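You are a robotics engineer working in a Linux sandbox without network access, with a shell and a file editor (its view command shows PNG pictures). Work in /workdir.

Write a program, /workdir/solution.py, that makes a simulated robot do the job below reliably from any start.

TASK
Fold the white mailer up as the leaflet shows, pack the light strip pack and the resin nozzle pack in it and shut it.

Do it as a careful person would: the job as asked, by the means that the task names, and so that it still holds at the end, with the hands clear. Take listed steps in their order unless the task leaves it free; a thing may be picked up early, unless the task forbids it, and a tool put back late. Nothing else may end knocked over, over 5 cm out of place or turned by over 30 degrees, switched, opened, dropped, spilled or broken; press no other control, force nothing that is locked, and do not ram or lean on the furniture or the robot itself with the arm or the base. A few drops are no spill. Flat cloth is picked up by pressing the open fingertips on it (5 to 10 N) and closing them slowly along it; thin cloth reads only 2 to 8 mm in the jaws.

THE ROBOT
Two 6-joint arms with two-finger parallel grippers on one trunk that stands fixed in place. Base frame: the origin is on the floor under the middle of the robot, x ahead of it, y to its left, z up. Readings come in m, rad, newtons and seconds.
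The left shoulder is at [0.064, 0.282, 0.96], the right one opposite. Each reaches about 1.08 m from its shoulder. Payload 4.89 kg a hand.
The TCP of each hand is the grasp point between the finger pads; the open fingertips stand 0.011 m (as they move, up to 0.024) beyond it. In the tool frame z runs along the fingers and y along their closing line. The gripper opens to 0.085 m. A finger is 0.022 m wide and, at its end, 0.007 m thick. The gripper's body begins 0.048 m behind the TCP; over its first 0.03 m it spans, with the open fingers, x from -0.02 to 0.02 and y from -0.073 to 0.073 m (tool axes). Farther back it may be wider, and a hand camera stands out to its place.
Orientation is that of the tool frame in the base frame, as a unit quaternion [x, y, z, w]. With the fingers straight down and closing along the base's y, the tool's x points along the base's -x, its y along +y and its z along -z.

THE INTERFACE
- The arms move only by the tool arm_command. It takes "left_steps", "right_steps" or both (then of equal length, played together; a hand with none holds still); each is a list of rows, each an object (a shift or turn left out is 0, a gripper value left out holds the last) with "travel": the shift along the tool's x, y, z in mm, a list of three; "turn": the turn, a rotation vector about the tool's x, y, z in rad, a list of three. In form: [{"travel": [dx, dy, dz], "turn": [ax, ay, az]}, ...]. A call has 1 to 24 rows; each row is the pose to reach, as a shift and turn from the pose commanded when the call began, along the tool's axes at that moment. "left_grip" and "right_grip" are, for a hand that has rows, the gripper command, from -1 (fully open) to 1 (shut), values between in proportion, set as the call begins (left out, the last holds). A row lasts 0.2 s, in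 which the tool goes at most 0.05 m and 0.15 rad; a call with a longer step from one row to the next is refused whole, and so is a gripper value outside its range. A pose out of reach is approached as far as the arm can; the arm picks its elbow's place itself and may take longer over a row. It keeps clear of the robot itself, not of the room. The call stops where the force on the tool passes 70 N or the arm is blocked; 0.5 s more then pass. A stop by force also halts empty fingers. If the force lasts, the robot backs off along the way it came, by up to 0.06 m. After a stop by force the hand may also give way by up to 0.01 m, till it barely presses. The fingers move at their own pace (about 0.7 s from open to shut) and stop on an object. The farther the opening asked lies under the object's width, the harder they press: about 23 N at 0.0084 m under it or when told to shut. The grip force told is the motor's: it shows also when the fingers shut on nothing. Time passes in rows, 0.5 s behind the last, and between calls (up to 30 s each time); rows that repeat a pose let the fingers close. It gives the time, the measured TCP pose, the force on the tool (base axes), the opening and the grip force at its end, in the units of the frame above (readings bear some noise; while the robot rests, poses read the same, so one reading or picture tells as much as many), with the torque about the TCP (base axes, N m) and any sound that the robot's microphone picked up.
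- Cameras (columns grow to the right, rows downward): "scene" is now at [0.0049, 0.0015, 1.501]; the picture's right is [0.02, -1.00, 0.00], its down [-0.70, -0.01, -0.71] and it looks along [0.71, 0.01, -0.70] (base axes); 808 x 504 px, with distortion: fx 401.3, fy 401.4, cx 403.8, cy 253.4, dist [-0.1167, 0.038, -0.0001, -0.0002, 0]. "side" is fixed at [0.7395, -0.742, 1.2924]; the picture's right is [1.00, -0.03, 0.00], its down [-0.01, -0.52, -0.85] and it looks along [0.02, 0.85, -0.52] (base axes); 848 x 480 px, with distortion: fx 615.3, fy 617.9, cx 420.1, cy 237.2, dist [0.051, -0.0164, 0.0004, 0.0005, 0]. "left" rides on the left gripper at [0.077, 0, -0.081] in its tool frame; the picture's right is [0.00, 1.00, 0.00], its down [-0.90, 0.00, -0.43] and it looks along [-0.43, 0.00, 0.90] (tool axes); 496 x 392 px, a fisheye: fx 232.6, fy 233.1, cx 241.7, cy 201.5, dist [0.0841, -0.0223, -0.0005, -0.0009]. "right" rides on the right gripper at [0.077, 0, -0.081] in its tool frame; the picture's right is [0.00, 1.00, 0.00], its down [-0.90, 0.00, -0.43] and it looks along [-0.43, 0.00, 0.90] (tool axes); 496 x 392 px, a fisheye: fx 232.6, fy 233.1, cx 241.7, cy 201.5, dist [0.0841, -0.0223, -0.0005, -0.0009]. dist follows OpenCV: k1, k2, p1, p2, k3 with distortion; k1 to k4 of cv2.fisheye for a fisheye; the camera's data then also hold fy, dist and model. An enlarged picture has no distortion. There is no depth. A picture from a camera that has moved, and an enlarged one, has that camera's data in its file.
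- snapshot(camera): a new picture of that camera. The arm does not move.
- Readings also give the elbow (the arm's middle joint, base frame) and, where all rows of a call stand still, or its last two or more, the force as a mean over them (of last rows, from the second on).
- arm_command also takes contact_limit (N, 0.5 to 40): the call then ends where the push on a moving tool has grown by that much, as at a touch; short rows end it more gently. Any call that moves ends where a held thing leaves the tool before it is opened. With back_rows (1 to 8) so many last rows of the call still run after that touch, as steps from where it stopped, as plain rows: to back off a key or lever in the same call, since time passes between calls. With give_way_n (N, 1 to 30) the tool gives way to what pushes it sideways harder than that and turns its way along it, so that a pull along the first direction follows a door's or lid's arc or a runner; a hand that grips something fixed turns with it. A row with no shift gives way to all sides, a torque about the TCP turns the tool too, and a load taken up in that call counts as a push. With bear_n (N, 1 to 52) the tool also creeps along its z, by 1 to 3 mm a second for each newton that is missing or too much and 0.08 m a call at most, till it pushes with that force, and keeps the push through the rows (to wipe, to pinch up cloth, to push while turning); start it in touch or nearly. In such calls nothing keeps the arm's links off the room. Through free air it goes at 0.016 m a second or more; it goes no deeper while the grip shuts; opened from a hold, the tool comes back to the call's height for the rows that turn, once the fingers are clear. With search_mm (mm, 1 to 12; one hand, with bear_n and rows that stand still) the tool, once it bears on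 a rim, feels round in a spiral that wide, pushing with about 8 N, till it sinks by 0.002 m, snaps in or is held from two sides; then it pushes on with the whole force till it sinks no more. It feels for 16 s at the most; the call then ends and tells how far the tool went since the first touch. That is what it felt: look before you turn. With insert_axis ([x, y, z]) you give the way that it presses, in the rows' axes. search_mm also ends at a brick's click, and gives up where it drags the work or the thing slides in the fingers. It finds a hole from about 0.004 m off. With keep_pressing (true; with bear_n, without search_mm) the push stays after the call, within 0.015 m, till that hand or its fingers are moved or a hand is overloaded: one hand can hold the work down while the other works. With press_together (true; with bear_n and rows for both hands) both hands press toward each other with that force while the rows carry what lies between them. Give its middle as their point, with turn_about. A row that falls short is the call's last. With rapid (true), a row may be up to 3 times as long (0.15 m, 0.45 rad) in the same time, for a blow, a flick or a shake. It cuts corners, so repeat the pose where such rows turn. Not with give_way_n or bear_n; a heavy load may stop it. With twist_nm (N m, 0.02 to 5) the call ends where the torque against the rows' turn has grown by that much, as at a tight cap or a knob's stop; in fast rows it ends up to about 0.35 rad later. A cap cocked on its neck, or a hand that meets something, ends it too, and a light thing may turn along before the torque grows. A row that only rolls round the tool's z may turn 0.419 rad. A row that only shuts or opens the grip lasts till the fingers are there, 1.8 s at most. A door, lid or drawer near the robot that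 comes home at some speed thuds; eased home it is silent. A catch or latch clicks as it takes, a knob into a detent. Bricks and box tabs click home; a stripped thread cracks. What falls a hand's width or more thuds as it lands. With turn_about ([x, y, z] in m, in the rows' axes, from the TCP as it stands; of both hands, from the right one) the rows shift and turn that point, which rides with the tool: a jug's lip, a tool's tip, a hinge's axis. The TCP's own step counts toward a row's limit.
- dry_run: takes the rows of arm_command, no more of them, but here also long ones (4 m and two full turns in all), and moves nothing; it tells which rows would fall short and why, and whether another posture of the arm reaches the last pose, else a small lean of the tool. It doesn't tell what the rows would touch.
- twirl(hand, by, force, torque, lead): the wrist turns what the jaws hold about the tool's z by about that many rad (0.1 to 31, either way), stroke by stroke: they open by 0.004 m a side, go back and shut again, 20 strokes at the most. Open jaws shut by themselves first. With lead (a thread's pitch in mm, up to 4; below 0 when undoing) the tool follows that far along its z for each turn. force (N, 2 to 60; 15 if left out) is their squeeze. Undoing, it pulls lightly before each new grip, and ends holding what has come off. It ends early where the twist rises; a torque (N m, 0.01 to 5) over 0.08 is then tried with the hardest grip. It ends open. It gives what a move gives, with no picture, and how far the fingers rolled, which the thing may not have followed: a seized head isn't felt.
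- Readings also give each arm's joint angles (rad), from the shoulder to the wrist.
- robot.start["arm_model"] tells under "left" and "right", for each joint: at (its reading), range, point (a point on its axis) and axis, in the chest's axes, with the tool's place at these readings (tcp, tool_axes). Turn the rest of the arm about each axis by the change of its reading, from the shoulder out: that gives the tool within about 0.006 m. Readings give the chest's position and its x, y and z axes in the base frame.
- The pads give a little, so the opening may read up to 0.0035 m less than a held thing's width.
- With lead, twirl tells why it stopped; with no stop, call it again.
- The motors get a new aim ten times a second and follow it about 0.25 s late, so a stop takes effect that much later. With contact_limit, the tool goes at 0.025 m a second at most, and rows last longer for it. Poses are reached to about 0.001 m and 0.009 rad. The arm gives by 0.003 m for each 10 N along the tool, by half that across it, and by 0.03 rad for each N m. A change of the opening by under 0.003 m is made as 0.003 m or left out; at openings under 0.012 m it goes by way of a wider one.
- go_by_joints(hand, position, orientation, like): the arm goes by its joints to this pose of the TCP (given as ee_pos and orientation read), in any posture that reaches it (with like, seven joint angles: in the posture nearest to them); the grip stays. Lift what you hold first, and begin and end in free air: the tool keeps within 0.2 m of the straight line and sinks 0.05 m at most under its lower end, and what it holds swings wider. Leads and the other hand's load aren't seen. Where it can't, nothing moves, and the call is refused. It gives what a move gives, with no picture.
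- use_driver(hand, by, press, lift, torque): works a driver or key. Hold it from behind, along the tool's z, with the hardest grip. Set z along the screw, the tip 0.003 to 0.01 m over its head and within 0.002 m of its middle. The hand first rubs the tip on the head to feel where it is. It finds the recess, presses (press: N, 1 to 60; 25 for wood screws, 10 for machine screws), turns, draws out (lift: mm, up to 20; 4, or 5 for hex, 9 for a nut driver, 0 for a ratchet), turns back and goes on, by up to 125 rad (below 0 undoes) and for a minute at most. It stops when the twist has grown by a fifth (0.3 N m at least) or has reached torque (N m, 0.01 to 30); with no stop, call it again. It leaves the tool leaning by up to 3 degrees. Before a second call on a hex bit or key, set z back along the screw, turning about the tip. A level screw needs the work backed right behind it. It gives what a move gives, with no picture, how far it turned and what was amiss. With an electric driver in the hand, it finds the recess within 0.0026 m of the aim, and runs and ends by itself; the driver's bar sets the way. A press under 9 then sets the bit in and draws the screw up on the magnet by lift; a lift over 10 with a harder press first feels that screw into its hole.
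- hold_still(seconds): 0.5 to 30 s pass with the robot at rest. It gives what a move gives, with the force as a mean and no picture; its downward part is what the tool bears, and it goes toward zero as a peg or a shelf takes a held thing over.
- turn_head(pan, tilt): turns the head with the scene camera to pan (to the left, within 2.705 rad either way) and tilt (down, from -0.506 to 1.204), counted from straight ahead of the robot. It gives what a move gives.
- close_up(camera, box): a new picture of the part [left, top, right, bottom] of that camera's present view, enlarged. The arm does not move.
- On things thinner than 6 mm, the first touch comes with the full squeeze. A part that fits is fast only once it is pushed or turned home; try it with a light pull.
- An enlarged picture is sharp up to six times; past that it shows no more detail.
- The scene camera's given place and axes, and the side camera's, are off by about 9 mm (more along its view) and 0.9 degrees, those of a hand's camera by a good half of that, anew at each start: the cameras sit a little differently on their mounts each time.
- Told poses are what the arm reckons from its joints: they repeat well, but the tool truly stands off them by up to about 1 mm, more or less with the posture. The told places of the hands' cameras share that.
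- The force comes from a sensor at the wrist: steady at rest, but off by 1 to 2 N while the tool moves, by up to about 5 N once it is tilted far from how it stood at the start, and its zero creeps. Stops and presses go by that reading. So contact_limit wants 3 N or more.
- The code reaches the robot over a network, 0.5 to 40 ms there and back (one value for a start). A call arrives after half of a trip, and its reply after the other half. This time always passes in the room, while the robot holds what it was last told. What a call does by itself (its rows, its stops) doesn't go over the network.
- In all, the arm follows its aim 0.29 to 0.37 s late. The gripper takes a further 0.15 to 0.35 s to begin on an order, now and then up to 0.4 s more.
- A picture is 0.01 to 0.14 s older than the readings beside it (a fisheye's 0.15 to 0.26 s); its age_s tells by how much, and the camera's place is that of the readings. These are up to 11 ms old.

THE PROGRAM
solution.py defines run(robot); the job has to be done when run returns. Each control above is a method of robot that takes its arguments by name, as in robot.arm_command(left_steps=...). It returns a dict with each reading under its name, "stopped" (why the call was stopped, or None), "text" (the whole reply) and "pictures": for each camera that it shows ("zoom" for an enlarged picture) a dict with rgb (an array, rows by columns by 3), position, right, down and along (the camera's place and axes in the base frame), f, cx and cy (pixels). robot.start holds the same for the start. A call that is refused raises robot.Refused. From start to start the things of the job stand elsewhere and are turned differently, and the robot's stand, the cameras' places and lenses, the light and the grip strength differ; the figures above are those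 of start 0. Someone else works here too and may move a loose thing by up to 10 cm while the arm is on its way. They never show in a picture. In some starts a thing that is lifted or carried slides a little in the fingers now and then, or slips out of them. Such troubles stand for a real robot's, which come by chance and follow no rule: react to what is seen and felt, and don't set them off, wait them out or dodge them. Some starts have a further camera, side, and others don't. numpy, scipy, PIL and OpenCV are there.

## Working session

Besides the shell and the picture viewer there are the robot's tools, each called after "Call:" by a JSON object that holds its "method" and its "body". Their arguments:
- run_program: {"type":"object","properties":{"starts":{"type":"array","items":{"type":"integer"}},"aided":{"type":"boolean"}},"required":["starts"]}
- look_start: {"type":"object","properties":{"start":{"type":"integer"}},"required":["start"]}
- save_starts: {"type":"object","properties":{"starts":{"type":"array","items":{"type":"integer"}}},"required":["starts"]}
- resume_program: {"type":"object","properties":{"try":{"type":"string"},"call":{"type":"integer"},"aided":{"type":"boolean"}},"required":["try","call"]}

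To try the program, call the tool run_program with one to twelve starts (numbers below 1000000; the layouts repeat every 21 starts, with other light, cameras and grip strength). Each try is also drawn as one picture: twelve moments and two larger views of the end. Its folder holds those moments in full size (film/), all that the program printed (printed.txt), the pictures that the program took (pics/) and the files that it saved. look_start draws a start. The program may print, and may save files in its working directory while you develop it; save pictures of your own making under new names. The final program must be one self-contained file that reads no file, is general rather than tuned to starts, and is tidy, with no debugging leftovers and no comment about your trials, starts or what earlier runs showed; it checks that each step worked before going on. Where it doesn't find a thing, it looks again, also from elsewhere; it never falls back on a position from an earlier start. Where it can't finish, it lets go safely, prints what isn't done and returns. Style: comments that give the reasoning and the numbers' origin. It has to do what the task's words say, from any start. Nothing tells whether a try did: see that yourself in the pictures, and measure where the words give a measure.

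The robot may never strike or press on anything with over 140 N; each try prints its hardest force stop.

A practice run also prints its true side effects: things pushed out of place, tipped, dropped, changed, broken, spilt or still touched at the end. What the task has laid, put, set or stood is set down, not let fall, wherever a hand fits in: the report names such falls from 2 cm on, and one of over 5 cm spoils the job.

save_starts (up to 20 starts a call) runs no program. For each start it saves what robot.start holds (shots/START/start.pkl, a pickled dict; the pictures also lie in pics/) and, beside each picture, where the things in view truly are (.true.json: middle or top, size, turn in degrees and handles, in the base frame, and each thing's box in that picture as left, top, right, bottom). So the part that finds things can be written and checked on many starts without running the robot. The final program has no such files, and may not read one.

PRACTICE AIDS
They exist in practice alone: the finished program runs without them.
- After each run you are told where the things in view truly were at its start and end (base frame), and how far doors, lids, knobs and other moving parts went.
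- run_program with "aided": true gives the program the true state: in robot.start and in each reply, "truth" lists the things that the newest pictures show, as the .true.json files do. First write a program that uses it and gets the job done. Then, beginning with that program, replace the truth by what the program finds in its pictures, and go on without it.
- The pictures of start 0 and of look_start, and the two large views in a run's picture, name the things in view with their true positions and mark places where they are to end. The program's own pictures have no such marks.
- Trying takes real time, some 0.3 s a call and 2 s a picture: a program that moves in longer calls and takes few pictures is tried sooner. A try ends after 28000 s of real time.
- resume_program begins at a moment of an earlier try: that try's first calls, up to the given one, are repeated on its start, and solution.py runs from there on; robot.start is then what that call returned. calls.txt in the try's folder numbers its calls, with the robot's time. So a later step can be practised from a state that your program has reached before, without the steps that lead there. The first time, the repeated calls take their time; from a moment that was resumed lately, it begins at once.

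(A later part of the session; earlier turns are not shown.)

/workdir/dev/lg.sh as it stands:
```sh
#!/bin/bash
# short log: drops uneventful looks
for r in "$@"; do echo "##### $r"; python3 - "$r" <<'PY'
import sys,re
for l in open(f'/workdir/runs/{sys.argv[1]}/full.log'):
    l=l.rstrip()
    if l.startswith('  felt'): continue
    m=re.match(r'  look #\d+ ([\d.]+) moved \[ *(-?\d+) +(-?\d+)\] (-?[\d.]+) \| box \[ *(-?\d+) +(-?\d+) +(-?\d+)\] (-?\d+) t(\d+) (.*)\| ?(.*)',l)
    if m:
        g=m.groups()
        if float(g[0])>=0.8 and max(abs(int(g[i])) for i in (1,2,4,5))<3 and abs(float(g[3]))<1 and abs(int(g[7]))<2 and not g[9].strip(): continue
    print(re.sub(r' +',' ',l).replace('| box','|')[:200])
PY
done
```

```bash
cd /workdir && dev/lg.sh 080_start9 | cut -c1-170 | head -40; cat dev/vlib.py | head -40; python3 - <<'E'
import json,glob,numpy as np
for n in range(21):
    T=[]
    for f in glob.glob(f'/workdir/shots/{n}/pics/*.true.json'):
        j=json.load(open(f)); T+= j if isinstance(j,list) else j.get('things',[])
    d=[t for t in T if t['name']=='duster']; m=[t for t in T if t['name']=='white mailer']
    if d and m:
        c=np.array(m[0]['centre'][:2])*1000; a=np.radians(m[0]['yaw']); R=np.array([[np.cos(a),-np.sin(a)],[np.sin(a),np.cos(a)]])
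        print(n, ((np.array(d[0]['own_corners'])[:,:2]*1000-c)@R).round().astype(int).tolist())
    else: print(n,'-')
E
```

```text
##### 080_start9
== lay the blank at the table's edge #1 t=0 real 3
 look #17 0.93 moved [0 0] 0.0 | [ 8 11 3] 0 t1 |
 calibrated [766.4 145.9 731.8 335.3] [0.48, -0.27, -0.64, 0.89, 2.72, 11.69, -1.04, 0.45, -1.43, -3.1, -22.3, 4.95] ['0.86', '0.88', '0.91', '0.92'] box [-1 0 1] -0 t1
 goal [ 22. -238.] 0 [22.2 22.2 22.2 23.9 23.9 23.9]
 light strip pack #24 true [ 83. -356. 6.] -86 t0 ['1.2 [ 84.7 -356. ] -86']
 light strip pack #27 true [ 83. -356. 6.] -86 t0 ['0.9 [ 84.6 -355.9] -86']
 grip 47.6 3.1: #31 t=43 [ 88 -356 9] F [-1 0 0] w48 box [-1 -1 1] -0 t1
 grip 47.6 8.1: #34 t=48 [ 88 -356 9] F [-1 0 0] w48 box [-1 -1 1] -0 t1
 resin nozzle pack #46 true [ 50. -239. 6.] -80 t0 ['0.9 [ 51.7 -239. ] -80']
 resin nozzle pack #49 true [ 50. -239. 6.] -80 t0 ['0.8 [ 51.6 -239.2] -80']
 grip 48.1 4.3: #53 t=74 [ 55 -239 9] F [-1 0 0] w48 box [-1 0 1] -0 t1
 look #69 0.08 moved [ 4 -6] -0.8 | [21 9 -1] -15 t0 back=2 |
 look #71 0.88 moved [25 2] -16.2 | [ 1 0 -1] -0 t0 |
TROUBLE the mailer has been moved ['lay_out:1521', 'end_wall_station:1535', 'station:1111', 'shift:1128', 'drag:1196', 'hold:902', 'check_place:991']
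 trouble: #72 t=102 [-36 35 3] F [-1 -3 12] w86 box [ 1 0 -1] -0 t0
== lay the blank at the table's edge #77 t=115 real 135
 look #79 0.92 moved [3 1] 0.4 | [0 1 0] -1 t1 |
 goal [ 22. -238.] 0 [22.2 22.2 22.2 23.9 23.9 23.9]
 look #87 0.99 moved [-3 23] 9.1 | [ 0 0 -1] -1 t0 Lbe=2 lid=2 |
TROUBLE the mailer has been moved ['lay_out:1521', 'end_wall_station:1535', 'station:1111', 'shift:1128', 'drag:1196', 'hold:902', 'check_place:991']
 trouble: #88 t=129 [ 99 -768 247] F [0 0 0] w85 box [ 0 0 -1] -1 t0
== lay the blank at the table's edge #93 t=140 real 174
 look #95 0.92 moved [ 0 13] 5.1 | [2 1 0] -1 t0 |
 goal [ 22. -238.] 0 [22.2 22.2 22.2 23.9 23.9 23.9]
 look #103 0.98 moved [4 5] 3.1 | [ 1 1 -1] -1 t0 |
 look #113 0.07 moved [-1 2] 2.2 | [20 27 0] 23 t0 |
 look #115 0.90 moved [19 31] 24.8 | [-1 -1 0] -0 t0 |
 look #119 0.86 moved [0 1] 0.3 | [ 0 -2 0] -0 t0 back=0 |
 look #123 0.84 moved [-2 4] -2.4 | [-1 -1 -1] -1 t0 |
 look #130 0.87 moved [10 3] 6.7 | [-2 -2 0] -1 t0 |
 look #134 0.83 moved [-1 1] 0.5 | [-2 -3 0] -1 t0 |
 look #138 0.84 moved [-1 0] 0.6 | [-1 -3 -1] -1 t0 |
 look #145 0.87 moved [10 5] -1.4 | [-2 -4 0] -1 t0 |
 look #149 0.84 moved [0 0] 0.1 | [-2 -4 0] -1 t0 |
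 look #153 0.81 moved [-1 1] -0.6 | [-1 -4 -1] -1 t0 |
 look #159 0.84 moved [6 4] 3.1 | [-4 -3 0] -1 t0 |
 look #163 0.81 moved [-2 0] 0.2 | [-2 -4 0] -1 t0 |
 look #167 0.79 moved [-2 3] -7.1 | [-1 -4 -1] -1 t0 lid=4 |
 look #169 0.80 moved [-2 3] -7.1 | [-1 -4 -1] -1 t0 |
import sys,glob,pickle,json,time,numpy as np,cv2
sys.path.insert(0,'/workdir/dev')
exec(''.join(open(f).read() for f in sorted(glob.glob('/workdir/src/*.py'))))
np.set_printoptions(precision=2,suppress=True,linewidth=200)
def overlay(cam,m,k=1.0,reach=2):
    im=cv2.resize(cam.picture['rgb'][...,::-1],None,fx=k,fy=k,interpolation=cv2.INTER_CUBIC).copy()
    sh,f,px,st=m.edges(cam); off,s=find_steps(cam,px[sh],st[sh],reach)
    for p,q in zip(px[sh],s): cv2.circle(im,tuple(int(v) for v in np.round(((p+0.5)*k-0.5)*8)),10,(0,200,0) if q>0.5 else (0,0,255),-1,cv2.LINE_AA,3)
    return im
def true_frame(T):
    # averages all flat panel centres for finer resolution
    m=[t for t in T if t['name']=='white mailer'][0]; c=np.array(m['centre'])*1000
    loc={'inner wall':(183.0,0),'wall top':(150.6,0),'outer wall':(117.6,0)}
    P=[(0,0)];Q=[c[:2]]
    for t in T:
        n=t['name'].replace('white mailer ','')
        if abs(t.get('now',9))>2: continue
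        p={'front wall':(0,-83.6),'back wall':(0,83.6),'lid':(0,165.35),'tuck flap':(0,243.9)}.get(n)
        for k,v in loc.items():
            if n.endswith(k): p=(v[0]*(1 if n.startswith('right') else -1),0)
        if p: P.append(p);Q.append(np.array(t['centre'][:2])*1000)
    P=np.array(P,float)@[1,1j];Q=np.array(Q)@[1,1j]
    if len(P)<3: return Frame([*c[:2],730],m['yaw'])
    r=((Q-Q.mean())*(P-P.mean()).conj()).sum(); r/=abs(r); o=Q.mean()-r*P.mean()
    return Frame([o.real,o.imag,730],np.degrees(np.angle(r)))
def stream(r):
    f=open(f'/workdir/runs/{r}/data.pkl','rb'); out=[]
    while True:
        try: out.append(pickle.load(f))
        except EOFError: return out
def fat(p):
    p=dict(p); p['rgb']=cv2.imdecode(p['rgb'],1)
    if 'hands' in p: p['hands']=cv2.imdecode(p['hands'],0)
    return p
def pic(r,n):
    p=json.load(open(f'/workdir/runs/{r}/pics/{n}.json')); p['rgb']=cv2.imread(f'/workdir/runs/{r}/pics/{n}.png')[...,::-1].copy(); return p
0 [[-411, -287], [-424, -176], [-249, -172], [-371, -165]]
1 -
2 -
3 -
4 -
5 -
6 -
7 -
8 -
9 -
10 -
11 -
12 -
13 -
14 -
15 -
16 [[-553, 121], [-479, 205], [-359, 78], [-435, 173]]
17 -
18 -
19 -
20 -
```

```bash
cd /workdir && wc -l src/* && cat dev/build.py && sed -n 1,200p src/a_core.py
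```

```text
  279 src/a_core.py
  497 src/b_vision.py
  572 src/c_bench.py
  586 src/d_job.py
 1934 total
"""build.py final | dev [NAME=VALUE ...] [state.pkl] [extra.py]"""
import sys,glob
src=''.join(open(f).read() for f in sorted(glob.glob('/workdir/src/*.py')))
if sys.argv[1]=='final': src=''.join(l for l in src.splitlines(True) if not l.rstrip().endswith('#dev'))
else:
    src+=open('/workdir/dev/aid.py').read()
    for a in sys.argv[2:]:
        if a.endswith('.pkl'): src+='RESUME.append(%r)\n'%open(a,'rb').read()
        elif a.endswith('.py'): src+=open('/workdir/dev/'+a).read()
        else: src+=a+'\n'
open('/workdir/solution.py','w').write(src)
compile(src,'solution.py','exec')
import re
from collections import namedtuple
from contextlib import suppress
from functools import partial
from itertools import product

import cv2
import numpy as np
from scipy.optimize import least_squares
from scipy.spatial import cKDTree
from scipy.spatial.transform import Rotation

U, V, Z = np.eye(3)
RIGHT, LEFT = 1, -1
HAND = {RIGHT: "right", LEFT: "left"}
CARD = 2.8


class Trouble(Exception):
    """A step did not work and cannot be put right."""


def unit(v):
    return np.asarray(v, float) / (np.linalg.norm(v) + 1e-12)


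def turn(axis, degrees):
    return Rotation.from_rotvec(unit(axis) * np.radians(degrees)).as_matrix()


def rotvec(matrix):
    return Rotation.from_matrix(matrix).as_rotvec()


def cos_sin(degrees):
    return np.cos(np.radians(degrees)), np.sin(np.radians(degrees))


def wrap(degrees, period=360):
    return (degrees + period / 2) % period - period / 2


def shifted(pose, shift):
    return pose[0] + shift, pose[1]


def between(a, b, t):
    """The pose a fraction t of the way from pose a to pose b."""
    swing = Rotation.from_rotvec(rotvec(a[1].T @ b[1]) * t).as_matrix()
    return a[0] + (b[0] - a[0]) * t, a[1] @ swing


class Frame:
    """A frame lying on the table: origin in base mm, yaw of its u axis in degrees."""

    def __init__(self, origin, yaw):
        self.origin = np.array(origin, float)
        self.yaw = yaw
        self.axes = turn(Z, yaw)

    def point(self, local):
        return self.origin + np.asarray(local, float) @ self.axes.T

    def local(self, point):
        return (np.asarray(point, float) - self.origin) @ self.axes

    def near(self, other, mm, degrees):
        return np.linalg.norm((self.origin - other.origin)[:2]) < mm and abs(wrap(self.yaw - other.yaw)) < degrees

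    def pose(self, local, side):
        """Poses are written for the right hand; the left hand gets their mirror image."""
        mirror = np.diag([side, 1, 1])
        return self.point(mirror @ local[0]), self.axes @ mirror @ local[1] @ np.diag([1, side, 1])

    def local_pose(self, pose, side):
        mirror = np.diag([side, 1, 1])
        return mirror @ self.local(pose[0]), mirror @ self.axes.T @ pose[1] @ np.diag([1, side, 1])


def attitude(out=0, back=0, spin=0):
    """Tool axes. At zero the fingers point down and close along u, the camera faces the robot.

    The hand spins about the vertical (camera outward), then leans back (+v) and outward (+u).
    """
    return turn(V, out) @ turn(U, -back) @ turn(Z, spin) @ np.column_stack([-V, -U, -Z])


def tip_depth(opening):
    """How far the fingertips stand beyond the TCP; they swing on 57.5 mm links."""
    return np.sqrt(57.5 ** 2 - (opening / 2 - 5.6) ** 2) - 33.2


def tips_at(point, axes, opening=0, across=0):
    """The pose that puts the fingertips' middle (or a point `across` from it) at `point`."""
    return np.asarray(point, float) - axes @ [0, across, tip_depth(opening)], axes


def fingertip(opening):
    """Corners of the pad and its backing, measured from the middle between the fingertips.

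    Shut, both fingers count as one; open, only the inboard finger does the work.
    """
    half = np.array([(i * x, opening / 2 + y, z) for i in (1, -1)
                     for x, y, z in ((11, 0, 0), (11, 6.5, 0), (7.5, 10, -6), (7.5, 12.5, -10))])
    return half if opening else np.vstack([half, half * [1, -1, 1]])


def touching(point, push, axes, opening=0):
    """The pose in which the fingertip, pushing along `push`, meets the card at `point`.

    `point` lies in the card's mid-plane. The leading corners are averaged softly, so that
    the pose does not jump where one corner takes over from another.
    """
    corners = fingertip(opening) @ axes.T
    lead = corners @ push
    weights = np.exp((lead - lead.max()) / 2)
    contact = weights @ corners / weights.sum()
    return tips_at(point - contact - push * (lead.max() - contact @ push + CARD / 2), axes, opening)


# The arms' measures are those of the robot's arm model; the links' radii are taken from its pictures.
SHOULDER = {RIGHT: np.array([60, -420, 960]), LEFT: np.array([60, 420, 960])}
UPPER_ARM, FOREARM = 423.5, 392
LINKS = np.repeat([48, 62, 42, 42, 42, 42], 8)
# dry_run tells how far the robot keeps its wrists, palms, hand cameras and fingers (TOOL) from
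# its shoulders' mounts, its shoulders and its upper arms (ROOT).
TOOL, ROOT = np.repeat([42, 37, 20, 56], [8, 8, 1, 1]), np.repeat([120, 90, 73], [4, 4, 8])

# An arm in a row of poses: the middles of balls of the radii above, the mm of stretch that it has
# left, and how far (in about the same measure) it is from its other limits.
Arm = namedtuple("Arm", "links tool root stretch limits")


def from_shoulder(side, point):
    return (point - SHOULDER[side]) * [1, 1, 0]


def bearing(side, point):
    return np.degrees(np.arctan2(*from_shoulder(side, point)[1::-1]))


def gap(a, radii_a, b, radii_b):
    """The least room between two sets of balls, in each pose."""
    return (np.linalg.norm(a[:, :, None] - b[:, None], axis=-1) - radii_a[:, None] - radii_b).min((1, 2))


def arm_shape(side, poses):
    """The arm, elbow up, for each of these poses of its hand."""
    point, axes = map(np.array, zip(*poses))
    wrist = point - 242 * axes[..., 2]
    x, y, _ = (wrist - SHOULDER[side]).T
    # The arm's plane passes 127 mm outside the wrist, whose middle link is square to the hand and 100 mm long.
    pan = np.arctan2(y, x) - side * np.arcsin(np.minimum(127 / np.hypot(x, y), 1))
    ahead = np.column_stack([np.cos(pan), np.sin(pan), 0 * pan])
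    inward = side * np.cross(Z, ahead)
    link = side * np.cross(axes[..., 2], inward)
    squareness = np.linalg.norm(link, axis=1)
    link /= squareness[:, None] + 1e-9
    bend = wrist - 100 * link
    end = bend - 127 * inward
    span = end - SHOULDER[side]
    stretch = np.linalg.norm(span, axis=1)
    lift = np.arctan2(span[:, 2], (span * ahead).sum(1)) + np.arccos(
        np.clip((UPPER_ARM ** 2 + stretch ** 2 - FOREARM ** 2) / (2 * UPPER_ARM * stretch), -1, 1))
    elbow = SHOULDER[side] + UPPER_ARM * (np.cos(lift)[:, None] * ahead + np.sin(lift)[:, None] * Z)
    links = ((SHOULDER[side] + 138 * inward, elbow + 138 * inward), (elbow, elbow + 155 * inward),
             (elbow, end), (end - 45 * inward, bend), (bend - 50 * link, wrist),
             (wrist - 50 * axes[..., 2], point - 90 * axes[..., 2]))
    balls = np.concatenate([np.linspace(a, b, 8, axis=1) for a, b in links], axis=1)
    camera, fingers = (point[:, None] + (axes @ place)[:, None] for place in ([80, 0, -95], [0, 0, -30]))
    tool = np.concatenate([balls[:, 24:32], balls[:, 40:], camera, fingers], axis=1)
    shoulder = SHOULDER[side] + 0 * inward
    root = np.concatenate([np.linspace(shoulder, b, 4, axis=1) for b in (shoulder - 150 * Z, balls[:, 0])]
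                          + [balls[:, :8]], axis=1)
    roll = np.degrees(np.arccos(np.clip(-(link * axes[..., 0]).sum(1), -1, 1)))
    forearm_pitch, link_pitch = (np.degrees(np.arctan2(way[:, 2], (way * ahead).sum(1))) for way in (end - elbow, link))
    # The ranges of the elbow and of the wrist's first and last joint, its dead point, and its meeting the own arm.
    limits = (stretch - 135, 3 * (165 - np.abs(wrap(link_pitch - forearm_pitch - 14))), 3 * (172 - roll),
              300 * (squareness - 0.15), np.hypot(x, y) - 140, gap(tool, TOOL, root, ROOT))
    return Arm(balls, tool, root, UPPER_ARM + FOREARM - 6 - stretch, np.min(limits, axis=0))


def between_arms(a, b):
    return min(gap(a.links, LINKS, b.links, LINKS).min(), gap(a.tool, TOOL, b.root, ROOT).min(),
               gap(b.tool, TOOL, a.root, ROOT).min())


def within_reach(side, pose):
    """A pose in free air, drawn toward the shoulder as far as it lies out of reach."""
    lacking = max(-arm_shape(side, [pose]).stretch[0], 0)
    return pose[0] - 1.2 * lacking * unit(from_shoulder(side, pose[0])), pose[1]


class Hands:
    """Moves both hands through poses given in the base frame (mm)."""

    def __init__(self, robot):
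        self.robot = robot
        self.reply = robot.start
        self.clicks = 0
```

```bash
cd /workdir; ls runs | tail -20
```

```text
080_start20
080_start41
080_start62
080_start9
081_start9
082_start9
083_start9
084_start9
085_start17
085_start20
085_start41
085_start62
086_start30
086_start51
086_start72
086_start9
087_start9
088_start9
089_start9
090_start9
```

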